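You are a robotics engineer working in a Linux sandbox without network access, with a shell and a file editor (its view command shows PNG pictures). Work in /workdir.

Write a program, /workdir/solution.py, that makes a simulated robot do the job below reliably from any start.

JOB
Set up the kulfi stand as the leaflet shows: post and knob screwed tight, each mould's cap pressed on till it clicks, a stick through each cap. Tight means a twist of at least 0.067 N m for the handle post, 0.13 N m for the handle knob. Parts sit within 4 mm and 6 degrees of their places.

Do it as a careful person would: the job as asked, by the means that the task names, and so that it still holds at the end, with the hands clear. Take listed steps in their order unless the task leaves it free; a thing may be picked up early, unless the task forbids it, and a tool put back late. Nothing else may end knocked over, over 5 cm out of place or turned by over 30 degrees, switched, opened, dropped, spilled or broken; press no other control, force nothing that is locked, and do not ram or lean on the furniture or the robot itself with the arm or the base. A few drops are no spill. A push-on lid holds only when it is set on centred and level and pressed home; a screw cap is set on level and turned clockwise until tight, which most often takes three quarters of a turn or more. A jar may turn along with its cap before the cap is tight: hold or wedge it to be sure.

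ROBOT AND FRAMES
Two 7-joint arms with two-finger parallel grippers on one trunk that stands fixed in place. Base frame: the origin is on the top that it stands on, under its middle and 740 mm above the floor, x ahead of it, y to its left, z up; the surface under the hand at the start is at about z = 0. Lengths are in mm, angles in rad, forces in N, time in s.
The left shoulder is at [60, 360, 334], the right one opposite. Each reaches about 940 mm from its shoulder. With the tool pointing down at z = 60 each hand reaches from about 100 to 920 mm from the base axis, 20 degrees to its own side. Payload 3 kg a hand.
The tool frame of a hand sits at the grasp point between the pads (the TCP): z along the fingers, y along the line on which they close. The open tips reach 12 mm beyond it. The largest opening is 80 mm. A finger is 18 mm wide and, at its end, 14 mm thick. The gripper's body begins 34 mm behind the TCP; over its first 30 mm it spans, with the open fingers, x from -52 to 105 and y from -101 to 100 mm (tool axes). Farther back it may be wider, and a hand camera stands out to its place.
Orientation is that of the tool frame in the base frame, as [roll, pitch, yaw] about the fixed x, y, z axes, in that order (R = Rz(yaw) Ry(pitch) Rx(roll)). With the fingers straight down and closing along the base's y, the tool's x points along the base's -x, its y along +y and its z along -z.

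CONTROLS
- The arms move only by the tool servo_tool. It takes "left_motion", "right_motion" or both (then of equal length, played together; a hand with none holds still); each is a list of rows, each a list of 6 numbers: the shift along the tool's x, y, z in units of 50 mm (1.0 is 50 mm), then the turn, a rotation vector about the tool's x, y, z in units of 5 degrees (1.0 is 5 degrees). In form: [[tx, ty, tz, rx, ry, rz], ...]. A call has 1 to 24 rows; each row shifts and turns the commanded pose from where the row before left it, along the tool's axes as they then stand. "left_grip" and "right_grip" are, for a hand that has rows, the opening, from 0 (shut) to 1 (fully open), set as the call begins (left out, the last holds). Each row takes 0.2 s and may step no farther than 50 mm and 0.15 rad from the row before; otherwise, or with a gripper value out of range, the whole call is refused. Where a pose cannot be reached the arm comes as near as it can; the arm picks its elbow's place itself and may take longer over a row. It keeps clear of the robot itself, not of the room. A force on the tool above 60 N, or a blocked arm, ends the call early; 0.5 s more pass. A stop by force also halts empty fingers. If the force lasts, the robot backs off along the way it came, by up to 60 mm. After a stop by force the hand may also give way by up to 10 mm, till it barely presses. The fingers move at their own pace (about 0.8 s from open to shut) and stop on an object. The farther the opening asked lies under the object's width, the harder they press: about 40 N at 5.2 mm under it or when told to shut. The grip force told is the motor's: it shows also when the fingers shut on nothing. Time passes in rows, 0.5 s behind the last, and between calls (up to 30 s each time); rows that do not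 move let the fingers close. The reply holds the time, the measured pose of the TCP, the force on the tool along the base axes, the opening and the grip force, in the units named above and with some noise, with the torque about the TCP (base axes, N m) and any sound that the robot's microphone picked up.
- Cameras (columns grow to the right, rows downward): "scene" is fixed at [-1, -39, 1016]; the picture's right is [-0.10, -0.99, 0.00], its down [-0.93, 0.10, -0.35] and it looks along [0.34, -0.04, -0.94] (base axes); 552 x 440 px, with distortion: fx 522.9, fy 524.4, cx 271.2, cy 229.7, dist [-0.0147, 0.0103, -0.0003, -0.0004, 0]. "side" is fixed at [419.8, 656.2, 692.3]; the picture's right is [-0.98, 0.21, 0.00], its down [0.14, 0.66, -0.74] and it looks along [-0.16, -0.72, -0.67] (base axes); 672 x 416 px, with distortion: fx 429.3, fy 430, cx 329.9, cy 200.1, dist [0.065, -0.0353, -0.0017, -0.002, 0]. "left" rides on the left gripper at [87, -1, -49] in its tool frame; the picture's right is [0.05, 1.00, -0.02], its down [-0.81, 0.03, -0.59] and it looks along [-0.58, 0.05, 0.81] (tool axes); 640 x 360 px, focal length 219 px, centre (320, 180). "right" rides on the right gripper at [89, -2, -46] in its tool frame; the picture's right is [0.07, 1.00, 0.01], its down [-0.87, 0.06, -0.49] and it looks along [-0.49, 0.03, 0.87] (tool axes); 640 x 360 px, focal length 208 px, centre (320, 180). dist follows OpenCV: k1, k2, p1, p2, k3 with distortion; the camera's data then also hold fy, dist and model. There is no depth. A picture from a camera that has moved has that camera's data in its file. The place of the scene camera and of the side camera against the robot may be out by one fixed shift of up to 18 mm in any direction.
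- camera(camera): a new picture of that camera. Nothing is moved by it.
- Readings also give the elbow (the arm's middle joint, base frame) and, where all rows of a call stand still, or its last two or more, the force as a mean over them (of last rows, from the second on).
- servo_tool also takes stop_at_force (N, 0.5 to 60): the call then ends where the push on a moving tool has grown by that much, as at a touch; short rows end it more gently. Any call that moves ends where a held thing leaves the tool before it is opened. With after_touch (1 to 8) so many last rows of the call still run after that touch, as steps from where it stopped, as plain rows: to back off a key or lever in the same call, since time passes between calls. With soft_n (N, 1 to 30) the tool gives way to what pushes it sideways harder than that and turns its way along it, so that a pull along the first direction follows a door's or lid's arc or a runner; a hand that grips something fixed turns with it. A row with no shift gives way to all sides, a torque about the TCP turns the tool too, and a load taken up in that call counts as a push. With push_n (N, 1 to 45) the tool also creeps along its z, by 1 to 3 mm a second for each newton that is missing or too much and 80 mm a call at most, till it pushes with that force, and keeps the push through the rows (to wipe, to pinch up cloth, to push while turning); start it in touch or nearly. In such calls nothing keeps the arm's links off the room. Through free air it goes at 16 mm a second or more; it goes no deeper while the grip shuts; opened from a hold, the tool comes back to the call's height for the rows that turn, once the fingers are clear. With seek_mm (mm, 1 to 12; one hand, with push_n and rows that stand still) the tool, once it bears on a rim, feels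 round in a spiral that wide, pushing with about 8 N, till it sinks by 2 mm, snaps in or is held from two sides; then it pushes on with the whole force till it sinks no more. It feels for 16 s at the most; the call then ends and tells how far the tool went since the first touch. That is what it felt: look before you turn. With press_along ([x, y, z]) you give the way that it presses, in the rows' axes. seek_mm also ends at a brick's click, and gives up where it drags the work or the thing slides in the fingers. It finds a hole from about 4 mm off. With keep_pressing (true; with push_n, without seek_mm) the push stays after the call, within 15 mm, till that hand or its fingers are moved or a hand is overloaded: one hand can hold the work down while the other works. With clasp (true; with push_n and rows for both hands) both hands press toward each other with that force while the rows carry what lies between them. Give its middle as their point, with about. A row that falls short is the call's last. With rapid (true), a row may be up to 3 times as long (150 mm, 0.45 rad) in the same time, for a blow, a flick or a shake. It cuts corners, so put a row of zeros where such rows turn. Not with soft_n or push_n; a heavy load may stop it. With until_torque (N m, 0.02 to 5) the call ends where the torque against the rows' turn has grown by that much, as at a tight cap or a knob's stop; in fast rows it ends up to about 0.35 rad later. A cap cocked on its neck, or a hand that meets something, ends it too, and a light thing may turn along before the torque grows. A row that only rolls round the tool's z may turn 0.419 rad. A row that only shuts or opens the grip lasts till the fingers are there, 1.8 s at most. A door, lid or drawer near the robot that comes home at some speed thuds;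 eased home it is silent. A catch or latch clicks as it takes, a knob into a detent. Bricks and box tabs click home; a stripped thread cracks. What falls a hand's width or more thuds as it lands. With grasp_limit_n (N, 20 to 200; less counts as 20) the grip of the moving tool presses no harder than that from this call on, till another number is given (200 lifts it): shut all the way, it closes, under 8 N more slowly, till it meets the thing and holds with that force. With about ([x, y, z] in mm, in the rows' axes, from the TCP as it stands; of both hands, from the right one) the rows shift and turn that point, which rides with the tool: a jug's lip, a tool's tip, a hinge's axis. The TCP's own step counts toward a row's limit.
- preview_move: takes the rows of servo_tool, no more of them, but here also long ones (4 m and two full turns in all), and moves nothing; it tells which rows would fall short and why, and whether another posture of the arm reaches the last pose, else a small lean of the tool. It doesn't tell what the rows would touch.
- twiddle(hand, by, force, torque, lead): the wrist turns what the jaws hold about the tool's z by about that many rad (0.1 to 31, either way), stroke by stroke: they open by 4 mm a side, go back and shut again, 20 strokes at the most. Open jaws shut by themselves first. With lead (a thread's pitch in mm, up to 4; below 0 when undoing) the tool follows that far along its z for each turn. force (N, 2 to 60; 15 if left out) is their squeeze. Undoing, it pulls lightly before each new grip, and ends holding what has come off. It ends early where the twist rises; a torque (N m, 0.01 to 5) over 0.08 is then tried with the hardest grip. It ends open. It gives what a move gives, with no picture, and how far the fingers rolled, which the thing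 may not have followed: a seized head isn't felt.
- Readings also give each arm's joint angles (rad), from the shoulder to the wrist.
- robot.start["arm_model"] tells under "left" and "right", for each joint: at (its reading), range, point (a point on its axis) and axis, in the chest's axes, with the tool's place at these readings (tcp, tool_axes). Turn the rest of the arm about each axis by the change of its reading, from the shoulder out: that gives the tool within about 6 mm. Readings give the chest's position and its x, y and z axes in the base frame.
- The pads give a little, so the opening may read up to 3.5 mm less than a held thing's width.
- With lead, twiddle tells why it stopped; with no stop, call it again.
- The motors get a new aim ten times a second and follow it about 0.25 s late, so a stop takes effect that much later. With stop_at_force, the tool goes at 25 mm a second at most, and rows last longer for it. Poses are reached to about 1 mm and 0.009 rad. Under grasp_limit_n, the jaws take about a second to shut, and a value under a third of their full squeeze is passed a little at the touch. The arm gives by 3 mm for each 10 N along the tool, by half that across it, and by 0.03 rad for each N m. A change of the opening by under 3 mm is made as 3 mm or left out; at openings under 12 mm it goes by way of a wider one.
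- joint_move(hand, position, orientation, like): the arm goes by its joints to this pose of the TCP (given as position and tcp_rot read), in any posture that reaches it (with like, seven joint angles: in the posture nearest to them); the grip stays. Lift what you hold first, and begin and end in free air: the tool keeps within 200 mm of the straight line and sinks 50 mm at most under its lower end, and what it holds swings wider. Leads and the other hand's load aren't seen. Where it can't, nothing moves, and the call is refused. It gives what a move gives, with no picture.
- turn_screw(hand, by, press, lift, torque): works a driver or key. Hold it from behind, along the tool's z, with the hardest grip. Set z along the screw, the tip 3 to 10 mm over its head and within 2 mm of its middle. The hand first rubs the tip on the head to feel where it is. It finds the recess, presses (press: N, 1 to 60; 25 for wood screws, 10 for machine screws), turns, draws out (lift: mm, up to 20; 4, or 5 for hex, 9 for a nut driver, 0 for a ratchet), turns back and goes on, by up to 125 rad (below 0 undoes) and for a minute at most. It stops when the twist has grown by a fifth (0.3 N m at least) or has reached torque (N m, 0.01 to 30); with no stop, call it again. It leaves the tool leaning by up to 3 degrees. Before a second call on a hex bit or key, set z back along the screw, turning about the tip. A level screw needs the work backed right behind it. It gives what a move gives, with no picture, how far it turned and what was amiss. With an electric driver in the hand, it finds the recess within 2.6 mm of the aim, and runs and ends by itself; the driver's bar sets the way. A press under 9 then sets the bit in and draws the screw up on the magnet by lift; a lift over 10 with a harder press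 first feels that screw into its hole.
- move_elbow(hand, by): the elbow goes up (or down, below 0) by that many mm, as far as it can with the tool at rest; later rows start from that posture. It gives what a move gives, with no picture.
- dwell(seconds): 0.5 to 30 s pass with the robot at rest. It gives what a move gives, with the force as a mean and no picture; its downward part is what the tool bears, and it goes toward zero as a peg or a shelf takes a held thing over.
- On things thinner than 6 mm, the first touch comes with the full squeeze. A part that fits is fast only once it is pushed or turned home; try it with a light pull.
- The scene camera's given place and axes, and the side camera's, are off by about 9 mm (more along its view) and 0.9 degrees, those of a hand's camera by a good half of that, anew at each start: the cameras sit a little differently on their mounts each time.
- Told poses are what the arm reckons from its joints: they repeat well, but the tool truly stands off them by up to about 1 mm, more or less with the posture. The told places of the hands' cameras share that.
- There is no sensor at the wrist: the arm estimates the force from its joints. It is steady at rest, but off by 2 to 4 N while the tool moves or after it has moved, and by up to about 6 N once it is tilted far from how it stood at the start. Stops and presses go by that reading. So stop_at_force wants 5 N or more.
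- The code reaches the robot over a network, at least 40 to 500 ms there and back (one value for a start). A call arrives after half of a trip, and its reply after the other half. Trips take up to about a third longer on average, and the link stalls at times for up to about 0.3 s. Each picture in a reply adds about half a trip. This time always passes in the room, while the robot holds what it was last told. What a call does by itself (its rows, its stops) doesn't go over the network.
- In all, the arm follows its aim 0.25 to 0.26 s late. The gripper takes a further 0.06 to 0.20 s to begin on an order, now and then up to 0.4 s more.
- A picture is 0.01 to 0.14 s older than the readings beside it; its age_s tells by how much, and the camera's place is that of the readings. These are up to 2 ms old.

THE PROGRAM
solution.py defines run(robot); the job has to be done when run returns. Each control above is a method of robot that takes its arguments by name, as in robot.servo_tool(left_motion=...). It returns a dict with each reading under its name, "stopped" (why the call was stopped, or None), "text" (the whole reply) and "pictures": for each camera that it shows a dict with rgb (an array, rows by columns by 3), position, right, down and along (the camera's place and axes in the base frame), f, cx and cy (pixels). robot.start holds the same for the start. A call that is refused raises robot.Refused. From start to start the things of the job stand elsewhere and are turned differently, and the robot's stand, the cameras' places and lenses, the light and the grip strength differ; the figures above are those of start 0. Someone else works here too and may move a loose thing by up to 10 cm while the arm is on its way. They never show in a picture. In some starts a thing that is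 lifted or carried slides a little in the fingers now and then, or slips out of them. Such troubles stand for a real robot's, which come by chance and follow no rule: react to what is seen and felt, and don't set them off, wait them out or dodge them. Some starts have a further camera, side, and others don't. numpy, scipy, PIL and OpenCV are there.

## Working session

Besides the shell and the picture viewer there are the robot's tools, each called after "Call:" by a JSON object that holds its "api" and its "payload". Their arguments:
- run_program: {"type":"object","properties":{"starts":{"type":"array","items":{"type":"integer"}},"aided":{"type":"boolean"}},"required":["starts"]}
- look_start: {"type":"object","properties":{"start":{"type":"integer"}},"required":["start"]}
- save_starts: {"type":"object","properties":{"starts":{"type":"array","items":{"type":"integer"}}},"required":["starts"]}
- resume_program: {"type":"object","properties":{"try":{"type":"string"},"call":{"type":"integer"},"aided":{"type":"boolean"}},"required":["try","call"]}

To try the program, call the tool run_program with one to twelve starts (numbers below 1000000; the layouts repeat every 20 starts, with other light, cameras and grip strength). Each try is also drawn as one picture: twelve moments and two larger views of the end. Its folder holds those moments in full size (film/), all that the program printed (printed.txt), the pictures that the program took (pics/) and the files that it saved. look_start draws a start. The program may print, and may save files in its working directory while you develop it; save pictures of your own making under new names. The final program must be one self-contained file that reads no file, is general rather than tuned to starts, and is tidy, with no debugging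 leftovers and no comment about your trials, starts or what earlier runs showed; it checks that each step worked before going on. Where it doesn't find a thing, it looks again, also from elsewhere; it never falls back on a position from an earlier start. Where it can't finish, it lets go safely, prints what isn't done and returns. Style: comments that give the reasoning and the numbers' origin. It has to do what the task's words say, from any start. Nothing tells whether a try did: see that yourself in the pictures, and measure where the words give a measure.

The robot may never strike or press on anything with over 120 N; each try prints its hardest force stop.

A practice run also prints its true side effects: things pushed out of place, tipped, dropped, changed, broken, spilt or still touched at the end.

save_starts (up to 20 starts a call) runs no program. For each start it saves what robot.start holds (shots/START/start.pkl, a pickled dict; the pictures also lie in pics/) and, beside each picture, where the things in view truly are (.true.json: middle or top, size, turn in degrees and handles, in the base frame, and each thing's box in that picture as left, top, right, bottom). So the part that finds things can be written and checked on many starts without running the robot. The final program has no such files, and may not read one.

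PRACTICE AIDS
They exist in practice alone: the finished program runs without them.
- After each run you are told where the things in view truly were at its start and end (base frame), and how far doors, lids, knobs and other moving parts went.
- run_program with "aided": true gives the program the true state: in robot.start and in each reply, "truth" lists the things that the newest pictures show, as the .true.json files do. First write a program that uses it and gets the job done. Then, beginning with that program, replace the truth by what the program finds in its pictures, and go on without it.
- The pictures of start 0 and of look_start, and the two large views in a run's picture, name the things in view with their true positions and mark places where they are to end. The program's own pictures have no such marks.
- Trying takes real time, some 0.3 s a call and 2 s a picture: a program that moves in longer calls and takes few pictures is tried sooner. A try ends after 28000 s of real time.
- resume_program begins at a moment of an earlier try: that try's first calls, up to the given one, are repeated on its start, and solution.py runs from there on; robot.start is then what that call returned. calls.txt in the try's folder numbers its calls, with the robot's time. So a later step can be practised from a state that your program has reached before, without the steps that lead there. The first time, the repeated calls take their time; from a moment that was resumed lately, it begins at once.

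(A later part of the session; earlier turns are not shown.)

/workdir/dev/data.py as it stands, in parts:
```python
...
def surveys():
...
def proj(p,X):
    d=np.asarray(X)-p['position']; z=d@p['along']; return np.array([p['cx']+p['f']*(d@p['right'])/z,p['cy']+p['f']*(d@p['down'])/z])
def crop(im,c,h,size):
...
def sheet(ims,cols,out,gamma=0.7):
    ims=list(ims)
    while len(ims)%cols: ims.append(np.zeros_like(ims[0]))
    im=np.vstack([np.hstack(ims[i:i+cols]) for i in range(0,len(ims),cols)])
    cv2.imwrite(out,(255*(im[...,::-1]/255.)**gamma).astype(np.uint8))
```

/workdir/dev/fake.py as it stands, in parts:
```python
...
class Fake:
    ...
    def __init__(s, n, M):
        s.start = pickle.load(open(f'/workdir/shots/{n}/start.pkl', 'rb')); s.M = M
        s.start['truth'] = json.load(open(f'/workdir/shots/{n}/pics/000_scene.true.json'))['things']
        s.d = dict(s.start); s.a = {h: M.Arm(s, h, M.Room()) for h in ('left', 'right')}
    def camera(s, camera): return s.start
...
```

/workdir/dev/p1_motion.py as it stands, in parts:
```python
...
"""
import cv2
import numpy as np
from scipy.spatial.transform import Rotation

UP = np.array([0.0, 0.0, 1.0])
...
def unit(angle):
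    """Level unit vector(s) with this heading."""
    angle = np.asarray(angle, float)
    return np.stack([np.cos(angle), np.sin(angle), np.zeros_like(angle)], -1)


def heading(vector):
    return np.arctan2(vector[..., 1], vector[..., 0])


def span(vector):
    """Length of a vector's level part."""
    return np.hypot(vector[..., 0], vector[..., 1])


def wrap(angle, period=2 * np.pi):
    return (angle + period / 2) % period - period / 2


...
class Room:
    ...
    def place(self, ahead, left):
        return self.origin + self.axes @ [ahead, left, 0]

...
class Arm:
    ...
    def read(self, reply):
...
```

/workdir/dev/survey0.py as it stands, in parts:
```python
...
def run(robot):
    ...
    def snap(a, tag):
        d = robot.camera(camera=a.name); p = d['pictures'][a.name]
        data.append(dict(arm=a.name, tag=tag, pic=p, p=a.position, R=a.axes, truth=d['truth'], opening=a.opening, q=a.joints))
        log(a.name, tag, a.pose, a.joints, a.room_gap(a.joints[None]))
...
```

View /workdir/v/m1.png

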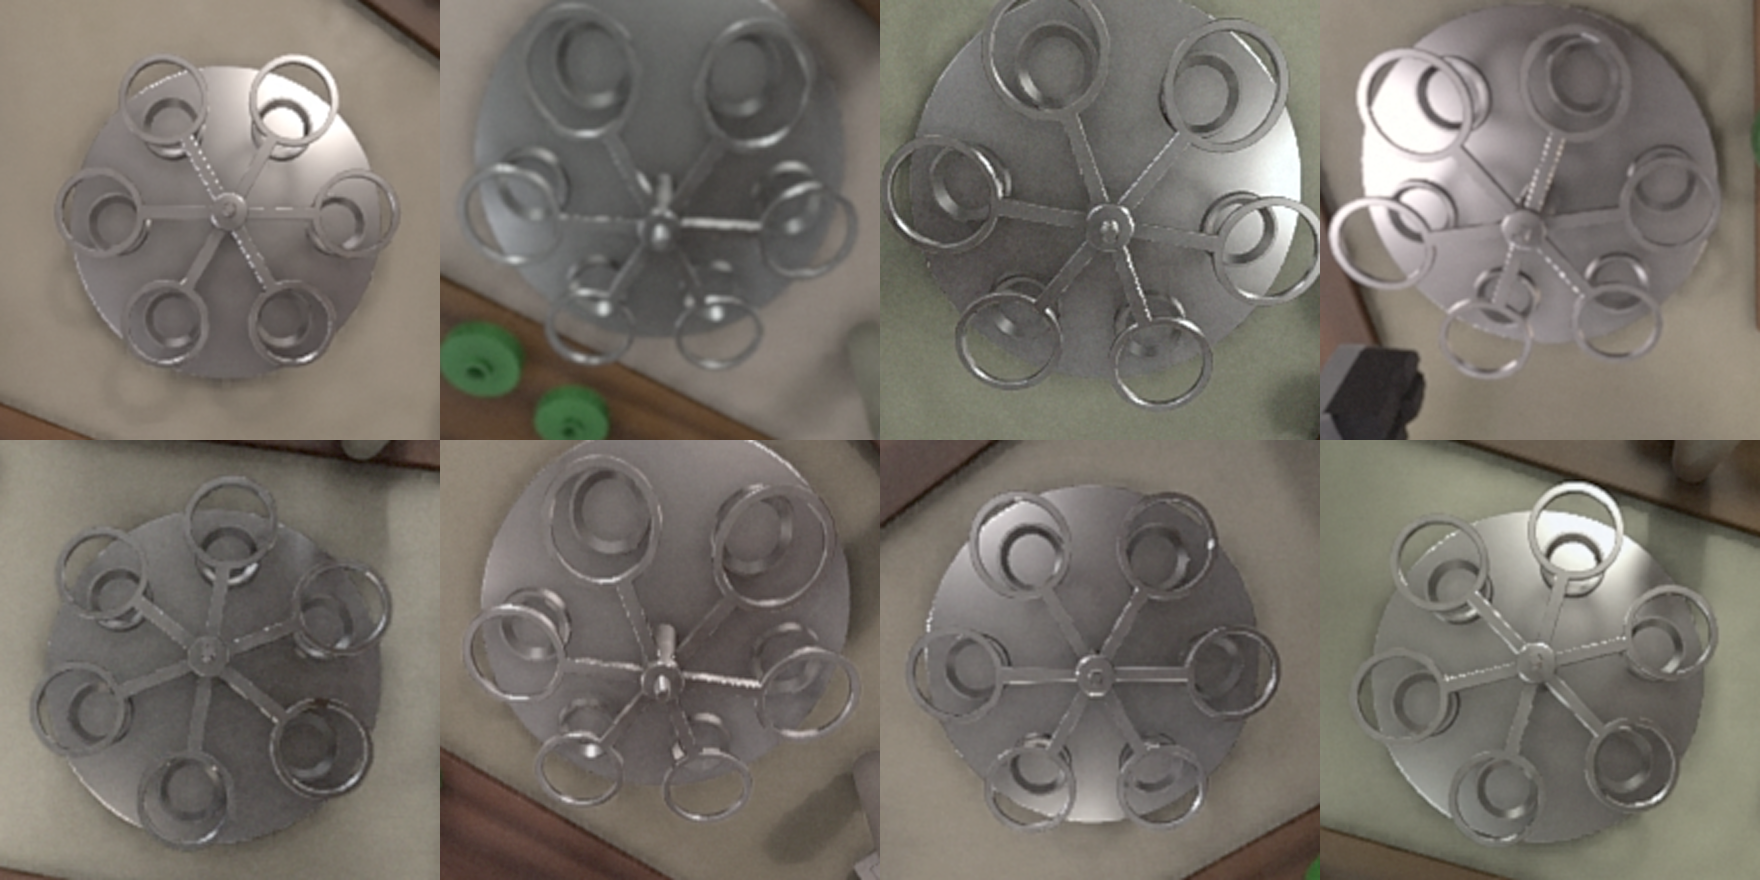

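```bash
cd /workdir; python3 - <<'E'
s=open('dev/p1_motion.py').read()
s=s.replace('''import cv2
import numpy as np
from scipy.spatial''','''from collections import namedtuple

import cv2
import numpy as np
from scipy.optimize import least_squares
from scipy.spatial''')
open('dev/p1_motion.py','w').write(s)
E
cat > dev/p2_vision.py <<'E'


# ---- seeing --------------------------------------------------------------------------------

# The kit at its middle size; all parts share one scale, which is measured on the stand.
# A part is seen by the outline of a cylinder (`radius`, from `low` to `high` over its foot).
# `tint` weighs red, green and blue so that this outline's inside is the brighter side, against
# the dark boards as well as against the pale counter.
Kind = namedtuple("Kind", "name height width radius low high tint")
STAND = Kind("stand", 67, 178, 89, 1, 3, None)                  # mirror-like: any edge counts
POST = Kind("post", 86, 16, 8, 75, 75, (-0.3, 0, 1))            # the bright shoulder round its stud
KNOB = Kind("knob", 25, 30, 15.2, 12, 25, (-2, 0, 1.4))         # the black head
MOULD = Kind("mould", 85, 42, 19.5, 85, 85, (-0.6, -0.3, -0.1))  # the dark mouth in its bright rim
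CAP = Kind("cap", 18, 48, 24, 0, 12, (-2, 2.2, 0))              # the green skirt
STICK = Kind("stick", 130, 6, 3, 0, 130, (1.2, 1.8, -2.2))      # pale wood


class Part:
    """A thing of the kit. `place` holds its foot's middle and its turn as a rotation vector."""

    def __init__(self, kind, foot, scale, yaw=0.0):
        self.kind, self.scale = kind, scale
        self.place = np.array([*foot, 0, 0, yaw], float)

    @property
    def foot(self):
        return self.place[:3]

    @property
    def top(self):
        return self.at(self.kind.height * UP)

    @property
    def axes(self):
        return Rotation.from_rotvec(self.place[3:]).as_matrix()

    def at(self, local):
        return self.foot + self.scale * local @ self.axes.T

    def column(self):
        return [*self.top[:2], self.scale[0] * self.kind.width / 2, self.top[2]]


def circle(radius, height, count):
    outward = unit(np.arange(count) * 2 * np.pi / count)
    return radius * outward + height * UP, np.cross(UP, outward)


def outline(kind, eye, count):
    """Points and anticlockwise tangents of what is seen from `eye` (..., 3), in the part's axes."""
    if kind is STAND:
        rings = [(61 * unit(k * np.pi / 3) + points, tangents) for k in range(6)
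                 for points, tangents in (circle(21.5, 55, count // 3), circle(18, 55, count // 3))]
        return [np.concatenate(column) for column in zip(circle(kind.radius, kind.high, 3 * count), *rings)]
    # The wall shows within this angle of the eye's side; there the outline is the lower circle.
    facing = np.arccos(kind.radius / np.maximum(span(eye), kind.radius))[..., None]
    angle = wrap((np.arange(count) + 0.5) * 2 * np.pi / count) + 0 * facing
    height = np.where(np.abs(angle) < facing, kind.low, kind.high)
    upward = np.zeros(count)
    if kind is STICK:
        # Most points go on its two sides, above the tube that it may stand in.
        ends = np.abs(np.sin((np.arange(count) + 0.5) * 2 * np.pi / count)) < 0.25
        upward = np.where(ends, 0, (-1) ** np.arange(count))
        angle = np.where(ends, angle, upward * facing)
        height = np.where(ends, height, 35 + 92 * np.cumsum(~ends) / np.sum(~ends))
    outward = unit(heading(eye)[..., None] + angle)
    tangents = np.where(upward[:, None] == 0, np.cross(UP, outward), upward[:, None] * UP)
    return kind.radius * outward + height[..., None] * UP, tangents


class View:
    """A picture and its camera. `mount` corrects the camera's told place: a shift and a turn in
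    its own axes, shared by all pictures of that camera."""

    def __init__(self, picture, mount):
        self.mount, self.told_position = mount, np.array(picture["position"], float)
        self.told_axes = np.array([picture[key] for key in ("right", "down", "along")], float).T
        self.focal, self.centre = picture["f"], np.array([picture["cx"], picture["cy"]]) - 0.5
        # The offset keeps the grain of dark places from counting as contrast.
        self.colours = picture["rgb"].astype(np.float32) + 15

    @property
    def eye(self):
        return self.told_position + self.told_axes @ self.mount[:3]

    def pixels(self, points):
        local = (points - self.eye) @ (self.told_axes @ Rotation.from_rotvec(self.mount[3:]).as_matrix())
        return self.centre + self.focal * local[..., :2] / np.maximum(local[..., 2:], 1)

    def hide(self, corners):
        """Blanks out a convex thing that is in the way."""
        hull = cv2.convexHull(self.pixels(corners).clip(-5e3, 5e3).astype(np.int32))
        cv2.fillConvexPoly(self.colours, hull, (np.nan,) * 3)

    def colour(self, pixels):
        """Colours at these pixels; NaN where they are hidden or outside the picture."""
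        flat = pixels.reshape(len(pixels), -1, 2).clip(-9, 5e3).astype(np.float32)
        colours = cv2.remap(self.colours, flat, None, cv2.INTER_LINEAR, borderValue=(np.nan,) * 3)
        return colours.reshape(*pixels.shape[:-1], 3)

    def edge(self, points, tangents):
        """The outline's pixels and its outward normals in the picture."""
        pixels = self.pixels(points)
        along = self.pixels(points + tangents) - pixels
        return pixels, along[..., ::-1] * [-1, 1] / (span(along)[..., None] + 1e-9)


def contrast(kind, inside, outside):
    change = 2 * (inside - outside) / (inside + outside)
    return np.abs(change).sum(-1) if kind.tint is None else change @ np.float32(kind.tint)


def likeness(views, part, feet, slack=2.5, count=12):
    """How much each of many places looks like the part, from about 0 (nothing) to 1.

    Colours are compared `slack` mm to each side of the outline. A straight edge scores nothing,
    since its far side counts against it, and a printed picture doesn't keep its place when it is
    seen from elsewhere.
    """
    total, seen = np.zeros(len(feet)), np.zeros(len(feet))
    for view in views:
        middle = feet + part.scale * part.kind.high * UP
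        shown = np.flatnonzero((np.abs(view.pixels(middle) - view.centre) < view.centre + 20).all(1))
        for some in np.array_split(shown, len(shown) // 4000 + 1) if len(shown) else []:
            points, tangents = outline(part.kind, (view.eye - feet[some]) @ part.axes / part.scale, count)
            pixels, normals = view.edge(feet[some, None] + part.at(points) - part.foot, tangents @ part.axes.T)
            reach = np.maximum(1, slack * view.focal / np.linalg.norm(view.eye - middle[some], axis=1))
            step = normals * reach[:, None, None]
            votes = np.tanh(2.5 * contrast(part.kind, view.colour(pixels - step), view.colour(pixels + step)))
            total[some] += np.nansum(votes, 1) / votes.shape[1]
            seen[some] += np.isfinite(votes).mean(1)
    return total / np.maximum(seen, 0.7 * min(len(views), 3))


Match = namedtuple("Match", "view part points normals offsets weights")


def match(view, part, reach):
    """Looks across the part's outline, `reach` pixels each way, for the edges of the picture."""
    points, tangents = outline(part.kind, (view.eye - part.foot) @ part.axes / part.scale, 48)
    pixels, normals = view.edge(part.at(points), tangents @ part.axes.T)
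    steps = np.arange(-reach - 1.5, reach + 1.6, 0.5)
    across = pixels[:, None] + steps[:, None] * normals[:, None]
    profile = np.mean([view.colour(across + side * normals[:, None, ::-1] * [1, -1]) for side in (-1, 0, 1)], 0)
    # One mean for the whole profile, so that a blurred edge isn't drawn to its dark side.
    change = (profile[:, :-4] - profile[:, 4:]) / profile.mean(1, keepdims=True)
    strength = np.nan_to_num(contrast(part.kind, 1 + change / 2, 1 - change / 2))
    steps = steps[2:-2]
    peak = (strength * np.exp(-0.5 * (steps / reach) ** 2))[:, 1:-1]
    peak = 1 + np.argmax(peak * (strength[:, 1:-1] >= np.maximum(strength[:, :-2], strength[:, 2:])), 1)
    before, best, after = (strength[np.arange(len(peak)), peak + k] for k in (-1, 0, 1))
    good = (best > 0.1) & (best >= np.maximum(before, after))
    shift = steps[peak] + 0.25 * (after - before) / np.maximum(2 * best - before - after, 1e-6)
    offsets = (pixels * normals).sum(1) + shift
    return Match(view, part, points[good], normals[good], offsets[good], np.tanh(3 * best[good]))


def misfit(found):
    """Pixels by which the edges lie outside the outline."""
    return found.offsets - (found.view.pixels(found.part.at(found.points)) * found.normals).sum(1)


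def adjust(matches, free):
    """Fits arrays in place to the edges. `free` lists (array, what it was thought to be, spread)."""
    prior = np.concatenate([before for _, before, _ in free])
    spread = np.concatenate([np.broadcast_to(each, len(array)) for array, _, each in free])
    loose = spread > 0

    def residuals(change):
        values = prior.copy()
        values[loose] += change * spread[loose]
        for array, _, _ in free:
            array[:], values = values[:len(array)], values[len(array):]
        errors = []
        for found in matches:
            error = misfit(found)
            if found.part.kind is not STAND and len(error):
                # Blur and glare swell an outline by up to half a pixel; that tells nothing of its distance.
                error = error - 0.5 * np.tanh(2 * error.mean()) * (1 - span(found.normals.mean(0))) ** 2
            errors.append(np.arcsinh(error / 0.5) * found.weights)
        # Neighbouring edge points err together, so each counts for less than a whole measurement.
        return np.concatenate([change, 0.5 * np.concatenate(errors)])

    start = (np.concatenate([array for array, _, _ in free]) - prior)[loose] / spread[loose]
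    residuals(least_squares(residuals, start, method="lm", xtol=1e-3, ftol=1e-3).x)


def fit(views, parts, free, reaches=(5, 3, 2)):
    """Draws the parts' outlines onto the edges, by changing the (array, spread) pairs in `free`."""
    free = [(array, array.copy(), spread) for array, spread in free]
    for reach in reaches:
        matches = [match(view, part, reach) for view in views for part in parts]
        adjust([found for found in matches if len(found.points) > 12] or matches, free)


def support(view, part):
    """The share of the outline that has an edge within a pixel."""
    return np.sum(np.abs(misfit(match(view, part, 2))) < 1) / len(outline(part.kind, UP, 48)[0])


def grid(middle, reach, step, heights=(0,)):
    steps = np.arange(-(reach // step), reach // step + 1) * step
    points = np.stack(np.meshgrid(steps, steps, heights), -1).reshape(-1, 3)
    return middle + points[span(points) <= reach]


def best_stand(views, feet, yaws, scales, slack, count=12):
    """The likeliest stand among all these places, turns and sizes, and its likeness."""
    best, score = None, -1
    for yaw in yaws:
        for scale in scales:
            stand = Part(STAND, feet[0], np.array([scale]), yaw)
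            scores = likeness(views, stand, feet, slack, count)
            if scores.max() > score:
                stand.foot[:], best, score = feet[scores.argmax()], stand, scores.max()
    return best, score
E
cat > dev/build <<'E'
#!/bin/bash
cd /workdir/dev; cat p1_motion.py p2_vision.py > /tmp/w/lib.py
E
chmod +x dev/build; dev/build; cat >> dev/data.py <<'E'
def mkview(M,v,mount):
    w=M.View(v['pic'],mount); w.rgb=v['pic']['rgb']; w.tag=v['tag']; w.arm=v['arm']
    for s in (-1,1):
        o=v['opening']/2
        c=np.array([[x,s*(o+y),z] for x in (-13,13) for y,z in ((-2,14),(18,14),(-2,-36),(32,-36))])
        w.hide(v['p']+c@v['R'].T)
    return w
def draw(M,w,parts,z=2):
    im=cv2.resize(np.nan_to_num(w.colours-15).clip(0,255).astype(np.uint8),None,fx=z,fy=z,interpolation=cv2.INTER_CUBIC)
    for p in parts:
        pts,_=M.outline(p.kind,(w.eye-p.foot)@p.axes/p.scale,48)
        for q in (w.pixels(p.at(pts))+0.5)*z-0.5:
            if np.abs(q).max()<1e4: cv2.circle(im,(int(q[0]*16),int(q[1]*16)),14,(255,0,0),-1,cv2.LINE_AA,4)
    return im
E
cd /tmp/w; cat > t.py <<'E'
import sys,time; sys.path.insert(0,'/workdir/dev')
from data import *
import lib as M
np.set_printoptions(precision=2,suppress=True,linewidth=200)
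for n in list(range(21))+[26,35,46,55]:
    p=pickle.load(open(f'/workdir/shots/{n}/start.pkl','rb'))['pictures']['scene']
    t=[t for t in json.load(open(f'/workdir/shots/{n}/pics/000_scene.true.json'))['things'] if t['name'].endswith('stand')][0]
    w=M.View(p,np.zeros(6)); t0=time.time()
    feet=M.grid(np.array([300,0,-5.]),280,4); 
    s,sc=M.best_stand([w],feet,np.arange(6)*np.pi/18,(0.95,1,1.05),3)
    s2,sc2=M.best_stand([w],feet[M.span(feet-s.foot)>40],np.arange(6)*np.pi/18,(0.95,1,1.05),3)
    print(n,(s.foot-t['centre'])[:2],round(sc,2),'second',round(sc2,2),(s2.foot-t['centre'])[:2],round(time.time()-t0))
    if n>7: break
E
python3 t.py
```

```text
0 [0. 5.] 0.72 second 0.69 [160. 249.] 6
1 [ 66. 315.] 0.71 second 0.7 [ 94. 215.] 6
2 [110. 246.] 0.69 second 0.68 [222. 166.] 6
3 [163. 180.] 0.71 second 0.7 [103. 188.] 7
4 [243.  50.] 0.66 second 0.64 [-29.   6.] 7
5 [240.  54.] 0.74 second 0.71 [-16. -14.] 6
6 [-29.  12.] 0.72 second 0.6 [  83. -208.] 6
7 [249.  78.] 0.72 second 0.69 [157. 194.] 6
8 [281. 127.] 0.79 second 0.74 [257.  91.] 6
```

```bash
cd /workdir; python3 - <<'E'
s=open('dev/p2_vision.py').read()
s=s.replace('''            votes = np.tanh(2.5 * contrast(part.kind, view.colour(pixels - step), view.colour(pixels + step)))
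''','''            votes = np.tanh(2.5 * contrast(part.kind, view.colour(pixels - step), view.colour(pixels + step)))
            if part.kind.tint is None:
                # Clutter changes along the outline as much as across it.
                step = step[..., ::-1] * [1, -1]
                votes -= np.tanh(2.5 * contrast(part.kind, view.colour(pixels - step), view.colour(pixels + step)))
''')
open('dev/p2_vision.py','w').write(s)
E
dev/build; cd /tmp/w; sed -i 's/if n>7: break/pass/; s/np.arange(6)\*np.pi\/18/np.arange(2)*np.pi\/6/g' t.py; python3 t.py
```

```text
0 [-4.  9.] 0.31 second 0.2 [-24. 229.] 3
1 [-14.  15.] 0.29 second 0.18 [-62. 179.] 3
2 [-6.  6.] 0.26 second 0.19 [-82. 226.] 3
3 [  7. -12.] 0.23 second 0.17 [187. 172.] 3
4 [-29.   6.] 0.28 second 0.2 [-225. -246.] 3
5 [-20. -14.] 0.3 second 0.2 [-76. 162.] 3
6 [-29.   8.] 0.25 second 0.18 [67. 64.] 3
7 [-15. -14.] 0.27 second 0.2 [217.  38.] 3
8 [  9. -13.] 0.26 second 0.21 [261. 223.] 3
9 [-2.  8.] 0.22 second 0.18 [274.  36.] 3
10 [ 7. 27.] 0.34 second 0.19 [ -1. 235.] 3
11 [ 15. -11.] 0.32 second 0.19 [83. 21.] 3
12 [-74. 226.] 0.17 second 0.17 [ 86. 298.] 3
13 [18. 10.] 0.25 second 0.19 [  78. -206.] 3
14 [-3.  9.] 0.25 second 0.17 [269.  77.] 3
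15 [  5. -24.] 0.32 second 0.19 [-47. 312.] 3
16 [ 14. -18.] 0.26 second 0.2 [138. 110.] 3
17 [ 3. -5.] 0.28 second 0.2 [135. 139.] 3
18 [-22. -18.] 0.26 second 0.19 [258. -14.] 3
19 [16.  4.] 0.26 second 0.18 [108. 204.] 3
20 [  8. -19.] 0.3 second 0.23 [ 84. 197.] 3
26 [-5. -8.] 0.31 second 0.15 [15. 36.] 3
35 [ 1. 16.] 0.29 second 0.19 [177. 188.] 3
46 [-5.  8.] 0.27 second 0.21 [  -5. -324.] 3
55 [17. 12.] 0.29 second 0.18 [277. 156.] 3
```

```bash
cd /tmp/w; cat > cal.py <<'E'
import sys,time; sys.path.insert(0,'/workdir/dev')
from data import *
import lib as M
np.set_printoptions(precision=2,suppress=True,linewidth=200)
S=surveys(); out={}
for n,(d,T) in S.items():
  t=[t for t in T if t['kind']=='stand'][0]; tf=np.array([*t['centre'][:2],t['foot_top_z'][0]]); ts=t['size'][0]/178
  for arm in ('left','right'):
    mount=np.zeros(6); t0=time.time()
    vs=[mkview(M,v,mount) for v in d if v['arm']==arm and v['tag']=='stand']
    st,sc=M.best_stand(vs[:1],M.grid(np.array([*tf[:2]+[15,-20],-5]),45,3),np.arange(12)*np.pi/36,(0.92,0.96,1,1.04,1.08),2.5)
    ms=[];scs=[]
    for w in vs:
        own,s1=M.best_stand([w],M.grid(st.foot,24,2),st.place[5]+np.array([-.03,0,.03]),st.scale[0]+np.arange(-2,3)*0.02,2)
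        M.fit([w],[own],[(own.place,[3,3,10,0,0,0.03])],(3,2)); scs.append(s1)
        ms.append(M.match(w,own,2)._replace(part=st))
    free=[(mount,np.zeros(6),[5,5,5,.01,.01,.01]),(st.place,st.place.copy(),[20,20,10,0,0,.1]),(st.scale,st.scale.copy(),0.05)]
    M.adjust(ms,free)
    M.adjust([M.match(w,st,2) for w in vs],free)
    print(n,arm[0],round(sc,2),np.array(scs),'err',st.foot-tf,round(st.scale[0]/ts,3),round(np.degrees(M.wrap(st.place[5]-np.radians(t['yaw']),np.pi/3)),1),mount[:3],np.degrees(mount[3:]),np.array([M.support(w,st) for w in vs]).min().round(2),round(time.time()-t0),flush=True)
    out[n,arm]=(mount,st.place,st.scale)
pickle.dump(out,open('cal1.pkl','wb'))
E
python3 cal.py | sed 's/  */ /g'
```

```text
20 l 0.32 [0.39 0.34 0.34 0.33 0.38 0.34] err [-0.86 0.05 -2.74] 1.012 0.3 [-5.08 1.36 3.25] [0.39 0.06 0.03] 0.46 1
20 r 0.3 [0.35 0.31 0.36 0.37 0.34 0.34] err [-1.08 -0.08 -5.44] 1.01 0.5 [0.24 2.61 4.51] [ 0.5 0. -0.05] 0.43 1
21 l 0.32 [0.33 0.32 0.34 0.38 0.36 0.36] err [ 0.25 -0.55 2.17] 1.01 0.1 [-1.31 4.86 0.23] [0.06 0.05 0.25] 0.54 1
21 r 0.29 [0.32 0.34 0.38 0.32 0.31 0.31] err [-0.84 -1.13 -5.78] 1.019 0.2 [ 1.34 -2.16 1.86] [-0.2 -0.03 -0.59] 0.52 1
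22 l 0.23 [0.32 0.34 0.31 0.3 0.34 0.32] err [ 0.18 0.16 -3.46] 1.023 0.5 [-3.58 0.61 10.01] [0.16 0.07 0.02] 0.53 1
22 r 0.26 [0.26 0.26 0.4 0.36 0.27 0.25] err [0.1 0.18 4.14] 0.979 -1.2 [ 3.21 -0.57 -7.14] [ 0.42 0.13 -0.04] 0.64 1
24 l 0.32 [0.38 0.35 0.3 0.34 0.31 0.35] err [-0.18 0.98 3.91] 1.004 1.3 [ 1.8 5.85 -7.19] [ 0.19 0.44 -0.36] 0.58 1
24 r 0.28 [0.31 0.26 0.35 0.34 0.36 0.36] err [-0.53 0.75 3.51] 0.997 1.0 [ 0.88 0.88 -1.01] [ 0.06 0.28 -0.38] 0.63 1
25 l 0.3 [0.35 0.33 0.31 0.34 0.33 0.32] err [-0.34 -0.31 -0.69] 1.006 -0.3 [-1.58 -0.13 9.35] [ 0.22 -0.43 -0.41] 0.51 1
25 r 0.32 [0.33 0.34 0.4 0.37 0.34 0.35] err [-0.06 -0.33 -4.41] 1.011 0.7 [2.09 4.23 0.37] [ 0.01 0.38 -0.68] 0.52 1
26 l 0.31 [0.37 0.31 0.33 0.32 0.37 0.32] err [-0.04 -0.37 -2.08] 1.024 0.1 [-2.27 -1.87 1.58] [ 0.47 -0.25 -0.02] 0.52 1
26 r 0.29 [0.31 0.33 0.36 0.34 0.26] err [-0.2 -0.65 -2.37] 1.008 0.4 [1.53 0.73 3.22] [ 0.13 0.38 -0.01] 0.54 1
27 l 0.34 [0.39 0.37 0.42 0.36 0.41 0.38] err [-0.17 0.09 2.38] 1.006 1.2 [-0.17 1.36 -7.15] [ 0.7 0.3 -0.21] 0.57 1
27 r 0.29 [0.36 0.36 0.35 0.36 0.43 0.38] err [-0.11 -0.28 -1.6 ] 1.006 -0.7 [-2.39 -3.86 -3.81] [0.52 0.1 0.02] 0.55 1
28 l 0.28 [0.31 0.3 0.33 0.33 0.36] err [-0.3 0.6 1.14] 0.983 0.4 [ 3.95 0.56 10.21] [1.09 0.26 0.53] 0.62 1
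28 r 0.24 [0.26 0.25 0.31 0.25 0.3 0.32] err [ 0.33 -0.15 -0.76] 1.031 -1.9 [ 5.21 5.25 -2.51] [ 0.31 -0.33 -0.41] 0.53 1
30 l 0.32 [0.32 0.33 0.3 0.3 0.31 0.27] err [0.22 0.64 3.21] 1.002 -1.1 [0.02 1.85 3.05] [ 0.88 -0.06 -0.3 ] 0.57 2
30 r 0.28 [0.32 0.33 0.4 0.4 0.33 0.28] err [-0.23 0.43 0.94] 0.998 -0.3 [ 1.32 0.36 -2.16] [ 0.63 -0.2 -0.04] 0.58 1
31 l 0.29 [0.32 0.35 0.29 0.32 0.36 0.3 ] err [-0.68 0.17 -0.31] 1.018 -0.4 [ 1.47 -1.27 -13.57] [0.44 0.17 0.05] 0.57 1
31 r 0.29 [0.31 0.29 0.34 0.3 0.3 0.29] err [-1.44 -0.29 -3.91] 1.0 -1.1 [ 2.42 -0.52 8.53] [ 0.15 -0.19 -0.06] 0.53 1
32 l 0.28 [0.35 0.31 0.34 0.35 0.36 0.32] err [ 0.8 -0.14 4.8 ] 0.942 -0.2 [ 0.62 -1.84 1.26] [0.81 0.03 0.38] 0.61 1
32 r 0.28 [0.3 0.35 0.35 0.35 0.34 0.31] err [ 1.35 -0.1 2.47] 1.006 -0.7 [0.56 3.41 0.93] [0.72 0.13 0.02] 0.62 1
35 l 0.27 [0.31 0.29 0.32 0.3 0.27 0.28] err [0.98 0.49 1.45] 1.023 1.5 [ 2.35 -3.75 -0.8 ] [ 1.09 0.09 -0.48] 0.57 1
35 r 0.26 [0.29 0.29 0.27 0.29 0.35 0.29] err [ 0.11 -0.04 -4.53] 1.014 -0.5 [ 0.71 0.84 -4.1 ] [ 0.42 -0.61 -0.13] 0.56 1
```

```bash
cd /tmp/w; cat > ref.py <<'E'
# reference calibration against the truth (development only)
import sys,time; sys.path.insert(0,'/workdir/dev')
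from data import *
import lib as M
np.set_printoptions(precision=2,suppress=True,linewidth=200)
S=surveys(); out={}
for n,(d,T) in S.items():
  t=[t for t in T if t['kind']=='stand'][0]; ts=(t['size'][0]+[u for u in T if u['kind']=='stick'][0]['size'][2])/308
  for arm in ('left','right'):
    mount=np.zeros(6); sc=np.array([ts])
    vs=[mkview(M,v,mount) for v in d if v['arm']==arm]
    ps=[M.Part(M.MOULD,[*u['centre'][:2],np.mean(u['foot_top_z']+[u['centre'][2]])-42.5*ts],sc) for u in T if u['kind']=='mould']
    ms=[]
    for w in vs:
        for p in ps:
            r=w.eye-p.top
            if M.span(r)>1.6*r[2]: continue
            g=M.grid(p.foot,20,1.5); s=M.likeness([w],p,g,1.5,24)
            if s.max()>0.55:
                own=M.Part(M.MOULD,g[s.argmax()],sc); M.fit([w],[own],[(own.place,[3,3,6,0,0,0])],(3,2))
                if M.support(w,own)>0.8: ms.append(M.match(w,own,2)._replace(part=p))
    free=[(mount,np.zeros(6),[5,5,5,.01,.01,.01])]+[(p.place,p.place.copy(),[.3,.3,.3,0,0,0]) for p in ps]
    M.adjust(ms,free)
    e=[M.misfit(m) for m in ms]
    mm=[x.mean()*np.linalg.norm(m.view.eye-m.part.top)/m.view.focal for x,m in zip(e,ms)]
    print(n,arm[0],len(ms),mount[:3],np.degrees(mount[3:]),'swell px',np.mean([x.mean() for x in e]).round(2),'mm',np.mean(mm).round(2),'rms',np.mean([x.std() for x in e]).round(2),'dev',np.abs([p.foot-f[1][:3] for p,f in zip(ps,free[1:])]).max(0),flush=True)
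    out[n,arm]=mount
pickle.dump(out,open('/workdir/dev/ref.pkl','wb'))
E
python3 ref.py | sed 's/  */ /g'
```

```text
20 l 41 [-4.06 0.52 0.57] [-0.04 -0.16 0.07] swell px -0.27 mm -0.36 rms 0.25 dev [0.61 0.2 0.22]
20 r 6 [-0.14 3.66 -0.72] [0.48 0. 0.32] swell px -0.41 mm -0.54 rms 0.17 dev [0.18 0.37 0.16]
21 l 40 [-0.04 2.87 -0.53] [-0.41 -0.05 -0.23] swell px -0.62 mm -0.88 rms 0.18 dev [0.41 0.42 0.29]
21 r 10 [ 0.84 -0.4 -2.06] [-0.14 -0.02 0.05] swell px 0.04 mm 0.01 rms 0.22 dev [0.56 0.25 0.28]
22 l 43 [-2.99 0.22 10.63] [ 0.09 -0.08 0.13] swell px -0.2 mm -0.23 rms 0.18 dev [0.23 0.41 0.14]
22 r 1 [ 0.48 0.4 -3.68] [-0.1 -0.21 -0.04] swell px -0.49 mm -0.77 rms 0.2 dev [0. 0. 0.01]
24 l 24 [ 1.81 2.68 -6.26] [-0.37 0.26 0.11] swell px -0.39 mm -0.5 rms 0.2 dev [0.46 0.57 0.27]
24 r 8 [ 2.46 -2.81 -1.31] [-0.7 -0.08 -0.42] swell px -0.31 mm -0.52 rms 0.19 dev [0.31 0.4 0.2 ]
25 l 37 [-1.45 -0.38 7.36] [-0.02 -0.48 -0.27] swell px -0.13 mm -0.16 rms 0.17 dev [0.54 0.53 0.22]
25 r 4 [-0.01 3.96 -3.48] [-0.09 0.61 -0.07] swell px -0.25 mm -0.36 rms 0.14 dev [0.07 0.02 0.02]
26 l 30 [-2.87 -1.55 3.13] [ 0.59 -0.15 0.21] swell px -0.23 mm -0.31 rms 0.18 dev [0.36 0.32 0.37]
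26 r 8 [ 1.21 -0.55 -0.72] [-0.2 0.32 0.36] swell px -0.18 mm -0.24 rms 0.19 dev [0.13 0.23 0.28]
27 l 23 [-0.82 -1.37 -6.58] [0.08 0.33 0.39] swell px -0.34 mm -0.41 rms 0.22 dev [0.39 0.34 0.4 ]
27 r 7 [-3.2 -3.21 -6.85] [ 0.38 0.34 -0.36] swell px -0.36 mm -0.61 rms 0.14 dev [0.17 0.1 0.24]
28 l 37 [ 4.52 -0.51 3.36] [0.56 0.07 0.58] swell px -0.25 mm -0.35 rms 0.23 dev [0.72 0.58 0.42]
28 r 15 [2.92 1.9 0.07] [-0.33 0.15 -0.41] swell px 0.01 mm -0.02 rms 0.21 dev [0.52 0.21 0.3 ]
30 l 35 [1.89 0.29 2.14] [ 0.52 -0.54 0.02] swell px -0.17 mm -0.21 rms 0.21 dev [0.49 0.5 0.28]
30 r 7 [ 0.93 -2.53 -5.56] [-0.1 -0.06 0.11] swell px -0.02 mm -0.04 rms 0.21 dev [0.24 0.28 0.14]
31 l 16 [ 2.8 -2.5 -11.84] [ 0.14 -0.16 0.05] swell px -0.26 mm -0.44 rms 0.22 dev [0.48 0.46 0.25]
31 r 8 [2.46 1.17 2.43] [ 0.21 0. -0.6 ] swell px 0.0 mm -0.03 rms 0.3 dev [0.4 0.46 0.48]
32 l 8 [ 3.5 -2.75 -12.32] [ 0.04 -0.4 0.52] swell px -0.23 mm -0.32 rms 0.21 dev [0.36 0.37 0.22]
32 r 13 [1.03 2.56 1.56] [ 0.61 0.14 -0.42] swell px -0.14 mm -0.27 rms 0.25 dev [0.88 0.22 0.28]
35 l 24 [ 2.25 -7.52 1.37] [ 0.39 0.08 -0.7 ] swell px -0.39 mm -0.46 rms 0.19 dev [0.52 0.42 0.13]
35 r 15 [ 1.49 0.53 -6.87] [ 0.24 -0.62 -0.72] swell px -0.2 mm -0.39 rms 0.22 dev [0.21 0.2 0.25]
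```

```bash
cd /tmp/w; cat > geo.py <<'E'
import sys,time; sys.path.insert(0,'/workdir/dev')
from data import *
import lib as M
S=surveys(); ref=pickle.load(open('/workdir/dev/ref.pkl','rb'))
def emap(kind,rs,hs,offs=None,side=0):
    acc=np.zeros((len(hs),len(rs))); cnt=np.zeros_like(acc)
    for n,(d,T) in S.items():
        t=[t for t in T if t['kind']=='stand'][0]; ts=(t['size'][0]+[u for u in T if u['kind']=='stick'][0]['size'][2])/308
        for v in d:
            if v['arm']!='left': continue
            w=mkview(M,v,ref[n,'left'])
            for u in [u for u in T if u['kind']==kind]:
                foot=np.array([*u['centre'][:2],u['foot_top_z'][0]])
                for c in ([foot] if offs is None else [foot+offs*ts*M.unit(np.radians(u['yaw']+60*k)) for k in range(6)]):
                    if np.linalg.norm(w.eye-c)>360: continue
                    a=np.arange(24)*np.pi/12 if side==0 else M.heading(w.eye-c)+np.linspace(-1.2,1.2,16)+(side<0)*np.pi
                    o=M.unit(a); P=c+ts*(rs[None,:,None,None]*o+hs[:,None,None,None]*M.UP)
                    px,nm=w.edge(P,np.cross(M.UP,o))
                    e=np.tanh(4*M.contrast(M.STAND,w.colour(px-0.6*nm),w.colour(px+0.6*nm)))
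                    acc+=np.nansum(e,-1); cnt+=np.isfinite(e).sum(-1)
    m=acc/cnt; im=cv2.applyColorMap(cv2.resize(((m-m.min())/(m.max()-m.min())*255).astype(np.uint8)[::-1],(400,400),interpolation=cv2.INTER_CUBIC),cv2.COLORMAP_TURBO)[...,::-1].copy()
    cv2.putText(im,f'{kind} {offs} {side} r{rs[0]}-{rs[-1]} h{hs[0]}-{hs[-1]}',(3,14),0,0.45,(255,255,255),1)
    pk=np.argwhere((m==cv2.dilate(m,np.ones((7,7))))&(m>m.min()+0.45*(m.max()-m.min())))
    print(kind,offs,side,[(float(rs[j]),float(hs[i]),round(float(m[i,j]),2)) for i,j in pk],flush=True)
    return im
A=lambda a,b,s=0.25:np.arange(a,b+.01,s)
ims=[emap('stand',A(82,96),A(-8,14,.5)),emap('stand',A(12,28),A(44,64,.5),61),emap('stand',A(6,22),A(0,24,.5),61),emap('stand',A(1,12),A(46,70,.5)),
emap('post',A(1,12),A(64,90,.5)),emap('knob',A(6,20),A(0,32,.5),side=-1),emap('knob',A(6,20),A(0,32,.5),side=1),emap('mould',A(15,25),A(78,92,.5)),
emap('cap',A(18,28),A(-5,20,.5),side=-1),emap('cap',A(18,28),A(-5,20,.5),side=1),emap('cap',A(1,11),A(5,25,.5))]
sheet(ims,4,'/workdir/v/m1.png',1)
E
time python3 geo.py
```

```text
stand None 0 [(89.0, 7.5, 0.74)]
stand 61 0 [(19.75, 46.5, 0.7), (17.75, 53.5, 0.74), (21.0, 53.5, 0.67)]
stand 61 0 [(12.0, 10.5, 0.71), (15.75, 13.5, 0.76)]
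stand None 0 [(9.0, 56.0, 0.77), (3.25, 57.5, 0.7), (2.5, 68.5, 0.65)]
post None 0 [(1.0, 70.0, 0.69), (8.25, 75.0, 0.95), (2.75, 76.0, 0.74), (1.0, 81.0, 0.66), (2.5, 86.5, 0.78)]
knob None -1 [(15.25, 22.5, 0.89)]
knob None 1 [(9.0, 0.0, 0.63), (10.0, 6.0, 0.62), (16.0, 12.5, 0.92), (16.25, 22.0, 0.82), (13.0, 25.0, 0.9)]
mould None 0 [(19.25, 85.0, 0.99), (21.25, 85.0, 0.9)]
cap None -1 [(24.75, 10.5, 0.87)]
cap None 1 [(23.75, 0.0, 0.84), (23.0, 11.5, 0.85)]
cap None 0 [(1.0, 6.0, 0.66), (7.75, 12.0, 0.78), (1.25, 13.5, 0.87), (2.75, 15.0, 0.87), (5.0, 18.0, 0.91), (1.5, 22.5, 0.77)]
real	0m13.668s
user	0m12.804s
sys	0m1.036s
```

View /workdir/v/m1.png

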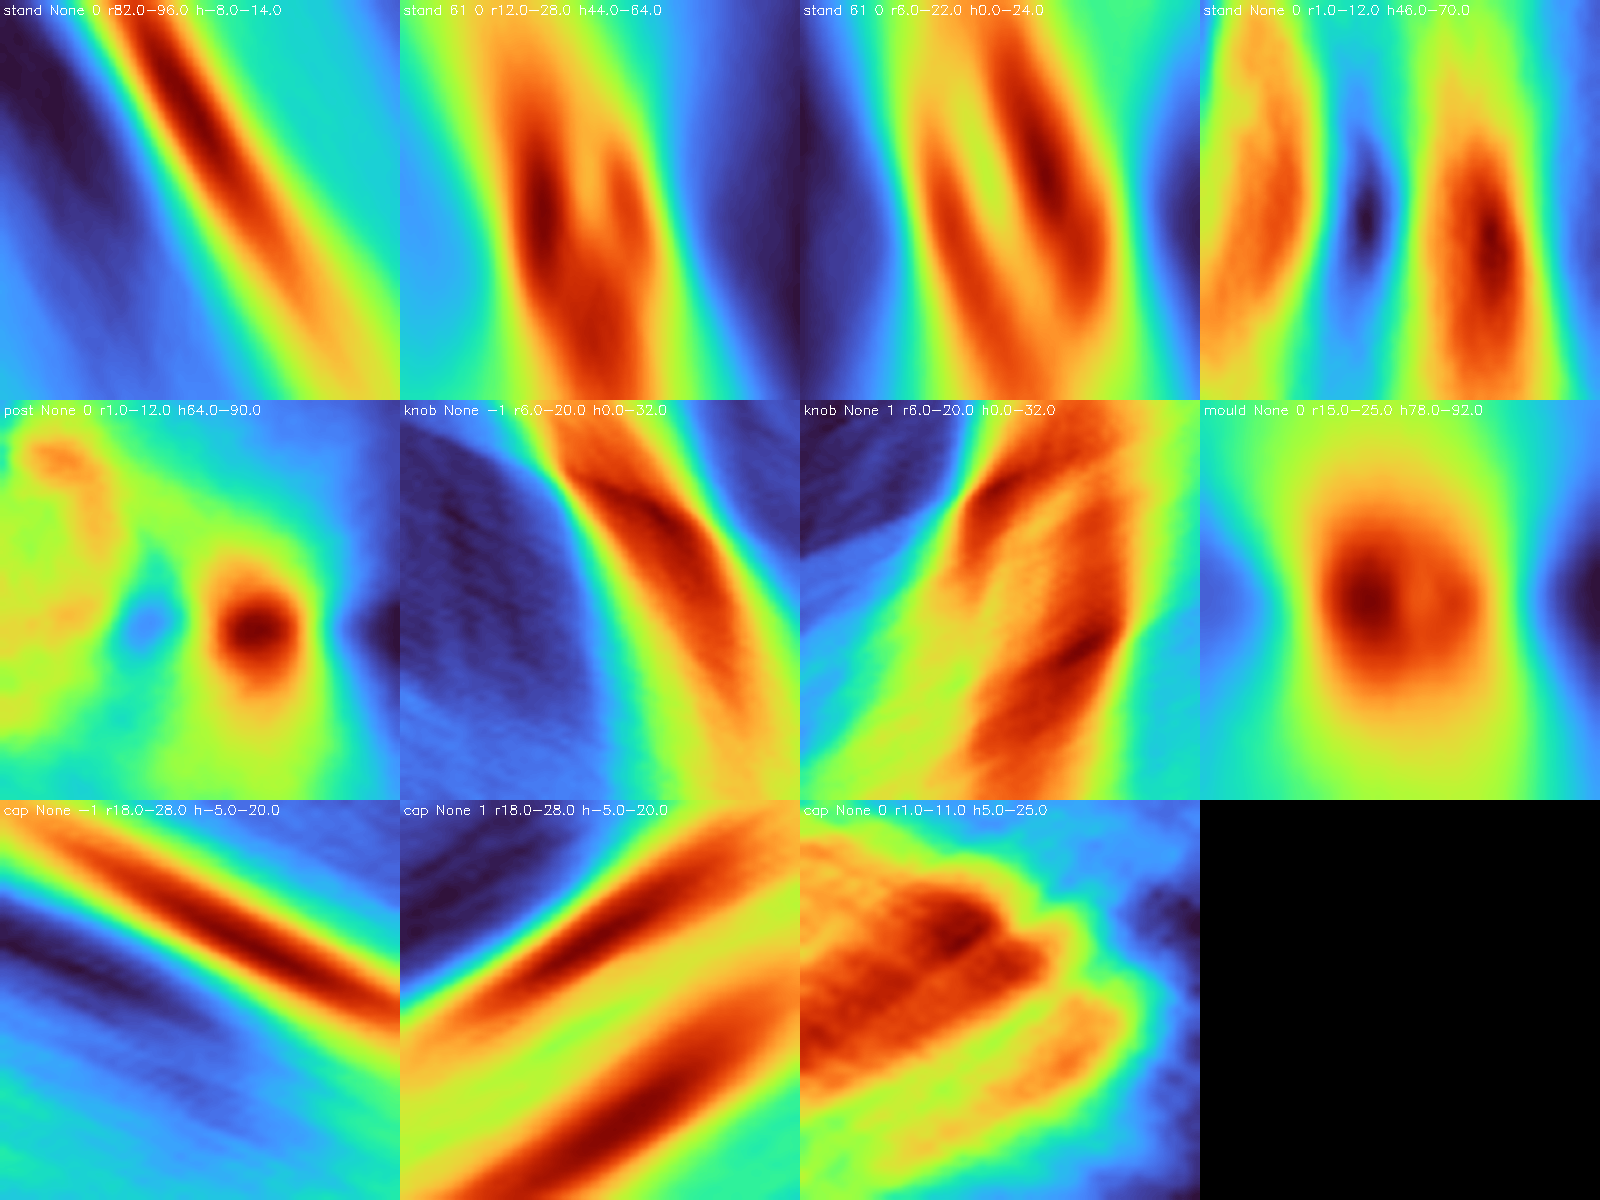

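```bash
cd /workdir; python3 - <<'E'
s=open('dev/p2_vision.py').read()
s=s.replace('89, 1, 3, None) ','89, 8, 8, None) ').replace('15.2, 12, 25','15.4, 12, 22').replace('19.5, 85, 85','19.4, 85, 85').replace('48, 24, 0, 12,','48, 23.8, 0, 11.5,')
s=s.replace('''        rings = [(61 * unit(k * np.pi / 3) + points, tangents) for k in range(6)
                 for points, tangents in (circle(21.5, 55, count // 3), circle(18, 55, count // 3))]
        return [np.concatenate(column) for column in zip(circle(kind.radius, kind.high, 3 * count), *rings)]
''','''        # The base's rim, the hub, and for each seat its ring's two edges and its collar.
        circles = [circle(kind.radius, kind.high, 4 * count), circle(9, 56, count // 3)]
        circles += [(seat + points, tangents) for seat in SEATS for points, tangents in
                    (circle(radius, height, count // 3) for radius, height in ((21, 53.5), (17.8, 53.5), (15.8, 13)))]
        return [np.concatenate(column) for column in zip(*circles)]
''')
s=s.replace('''

class Part:''','''SEATS = 61 * unit(np.arange(6) * np.pi / 3)                     # the stand's six rings


class Part:''',1)
open('dev/p2_vision.py','w').write(s)
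E
dev/build; cd /tmp/w; python3 cal.py | sed 's/  */ /g' | cut -d']' -f2-; python3 t.py | awk '{printf "%s; ", $0}'
```

```text
 err [-0.8 -0.19 -0.23] 1.0 0.7 [-4.53 1.65 1.55] [ 0.32 0.12 -0.66] 0.74 2
 err [-0.56 0.04 -5.06] 1.072 -0.6 [ 0.35 7.15 -13.6 ] [ 0.6 -0.16 0.54] 0.59 2
 err [ 0.28 -0.39 -1.96] 1.01 -0.3 [ 0.22 4.66 -0.49] [-0.03 -0.15 -0.08] 0.69 2
 err [-0.51 -0.77 -2.74] 1.005 -0.9 [ 1.37 -0.89 0.55] [-0.12 -0.21 0.46] 0.72 2
 err [ 0.16 0.22 -1.7 ] 1.007 0.9 [-3.5 1.24 10.21] [ 0.33 0.11 -0.39] 0.74 2
 err [0.18 0.18 0.6 ] 0.957 -0.2 [ 1.81 -1.69 -2.07] [0.33 0.38 0.32] 0.71 2
 err [-0.32 1.02 -1.07] 1.003 0.5 [ 1.89 4.1 -6.63] [-0.1 0.33 -0. ] 0.68 2
 err [-0.32 0.93 -1.12] 1.003 0.6 [ 2.21 -1.31 -2.18] [-0.39 0.08 -0.69] 0.74 2
 err [-0.13 -0.47 -1.24] 1.007 0.3 [-1.88 1.68 7.14] [ 0.39 -0.23 -0.74] 0.75 2
 err [ 0.28 0.07 -1.56] 1.003 -0.1 [ 1.45 5.82 -2.98] [0.22 0.28 0.1 ] 0.69 2
 err [-0.13 -0.13 -1.62] 1.005 -0.2 [-2.84 -0.93 3.93] [ 0.76 -0.17 0.25] 0.7 2
 err [-0. -0.5 -0.93] 0.998 -0.1 [2.07 0.85 1.58] [0.14 0.2 0.27] 0.76 2
 err [-0.14 0.02 -1.14] 1.0 0.8 [-0.85 0.67 -6. ] [ 0.58 0.47 -0.33] 0.7 2
 err [-0.2 0.03 -2.74] 1.001 -0.6 [-2.01 -3.04 -4.53] [ 0.61 0.04 -0.06] 0.72 2
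 err [-0.49 0.81 -2.88] 1.024 1.1 [3.77 0.35 0.68] [ 0.72 0.3 -0.28] 0.73 2
 err [ 0.35 0.3 -1.45] 1.009 0.2 [ 2.55 2.85 -0.03] [-0.12 0.19 -0.26] 0.7 2
 err [ 0.02 0.68 -1.49] 1.005 0.2 [1.52 1.04 2.61] [ 0.74 -0.36 -0.36] 0.71 2
 err [-0.36 0.54 -2.27] 1.005 -0.4 [ 0.71 -1.08 -4.33] [ 0.24 -0.06 0.18] 0.73 2
 err [-1.06 0.46 -0.97] 1.004 -0.3 [ 1.7 -1.44 -11.63] [ 0.45 0.09 -0.06] 0.75 2
 err [-1.54 -0.17 -2.85] 1.005 -0.7 [2.61 0.73 4.6 ] [ 0.26 -0.07 -0.55] 0.73 2
 err [ 0.74 -0.1 -0.4 ] 1.003 -0.4 [ 3.52 -0.45 -13.43] [ 0.55 -0.33 0.44] 0.7 2
 err [ 1.18 -0.05 -1.06] 1.008 -0.8 [ 0.97 3.3 -0.1 ] [ 0.67 0.09 -0.03] 0.74 2
 err [ 0.6 0.38 -2.4 ] 1.023 0.1 [ 2.1 -5.8 -1.71] [ 0.65 0.23 -0.97] 0.72 2
 err [ 0.16 0.42 -0.72] 1.001 -0.3 [ 0.98 2.16 -6.43] [ 0.54 -0.6 -0.44] 0.73 2
0 [-4.  9.] 0.28 second 0.15 [ 80. 229.] 4; 1 [-2. 11.] 0.23 second 0.17 [-90. 219.] 4; 2 [-10.  -2.] 0.22 second 0.14 [-82. 226.] 4; 3 [ 15. -12.] 0.22 second 0.16 [151. 292.] 4; 4 [-29.  10.] 0.25 second 0.18 [-225. -246.] 4; 5 [-20. -18.] 0.26 second 0.16 [216.  42.] 4; 6 [-29.  12.] 0.23 second 0.14 [ -13. -316.] 4; 7 [-15. -14.] 0.24 second 0.16 [-67. 146.] 4; 8 [  9. -13.] 0.23 second 0.16 [285. 111.] 4; 9 [-2. 12.] 0.17 second 0.16 [302. -16.] 4; 10 [ 7. 27.] 0.3 second 0.16 [ -89. -189.] 4; 11 [ 15. -11.] 0.28 second 0.16 [ 75. -71.] 4; 12 [  6. -18.] 0.17 second 0.14 [ 86. 298.] 4; 13 [18. 10.] 0.22 second 0.16 [-18.  34.] 4; 14 [1. 9.] 0.21 second 0.14 [273.  41.] 4; 15 [  5. -28.] 0.3 second 0.16 [-107.  112.] 4; 16 [ 14. -14.] 0.26 second 0.17 [  78. -246.] 4; 17 [-1. -1.] 0.22 second 0.15 [-57. 247.] 4; 18 [-18. -18.] 0.23 second 0.16 [254. -14.] 4; 19 [12.  0.] 0.26 second 0.15 [  28. -240.] 4; 20 [  8. -19.] 0.3 second 0.17 [-32. 149.] 4; 26 [-5. -8.] 0.23 second 0.14 [   7. -344.]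 4; 35 [-3. 20.] 0.26 second 0.14 [257. 184.] 4; 46 [-5.  8.] 0.24 second 0.16 [  -5. -236.] 4; 55 [17. 12.] 0.21 second 0.15 [173. 304.] 4; 
```

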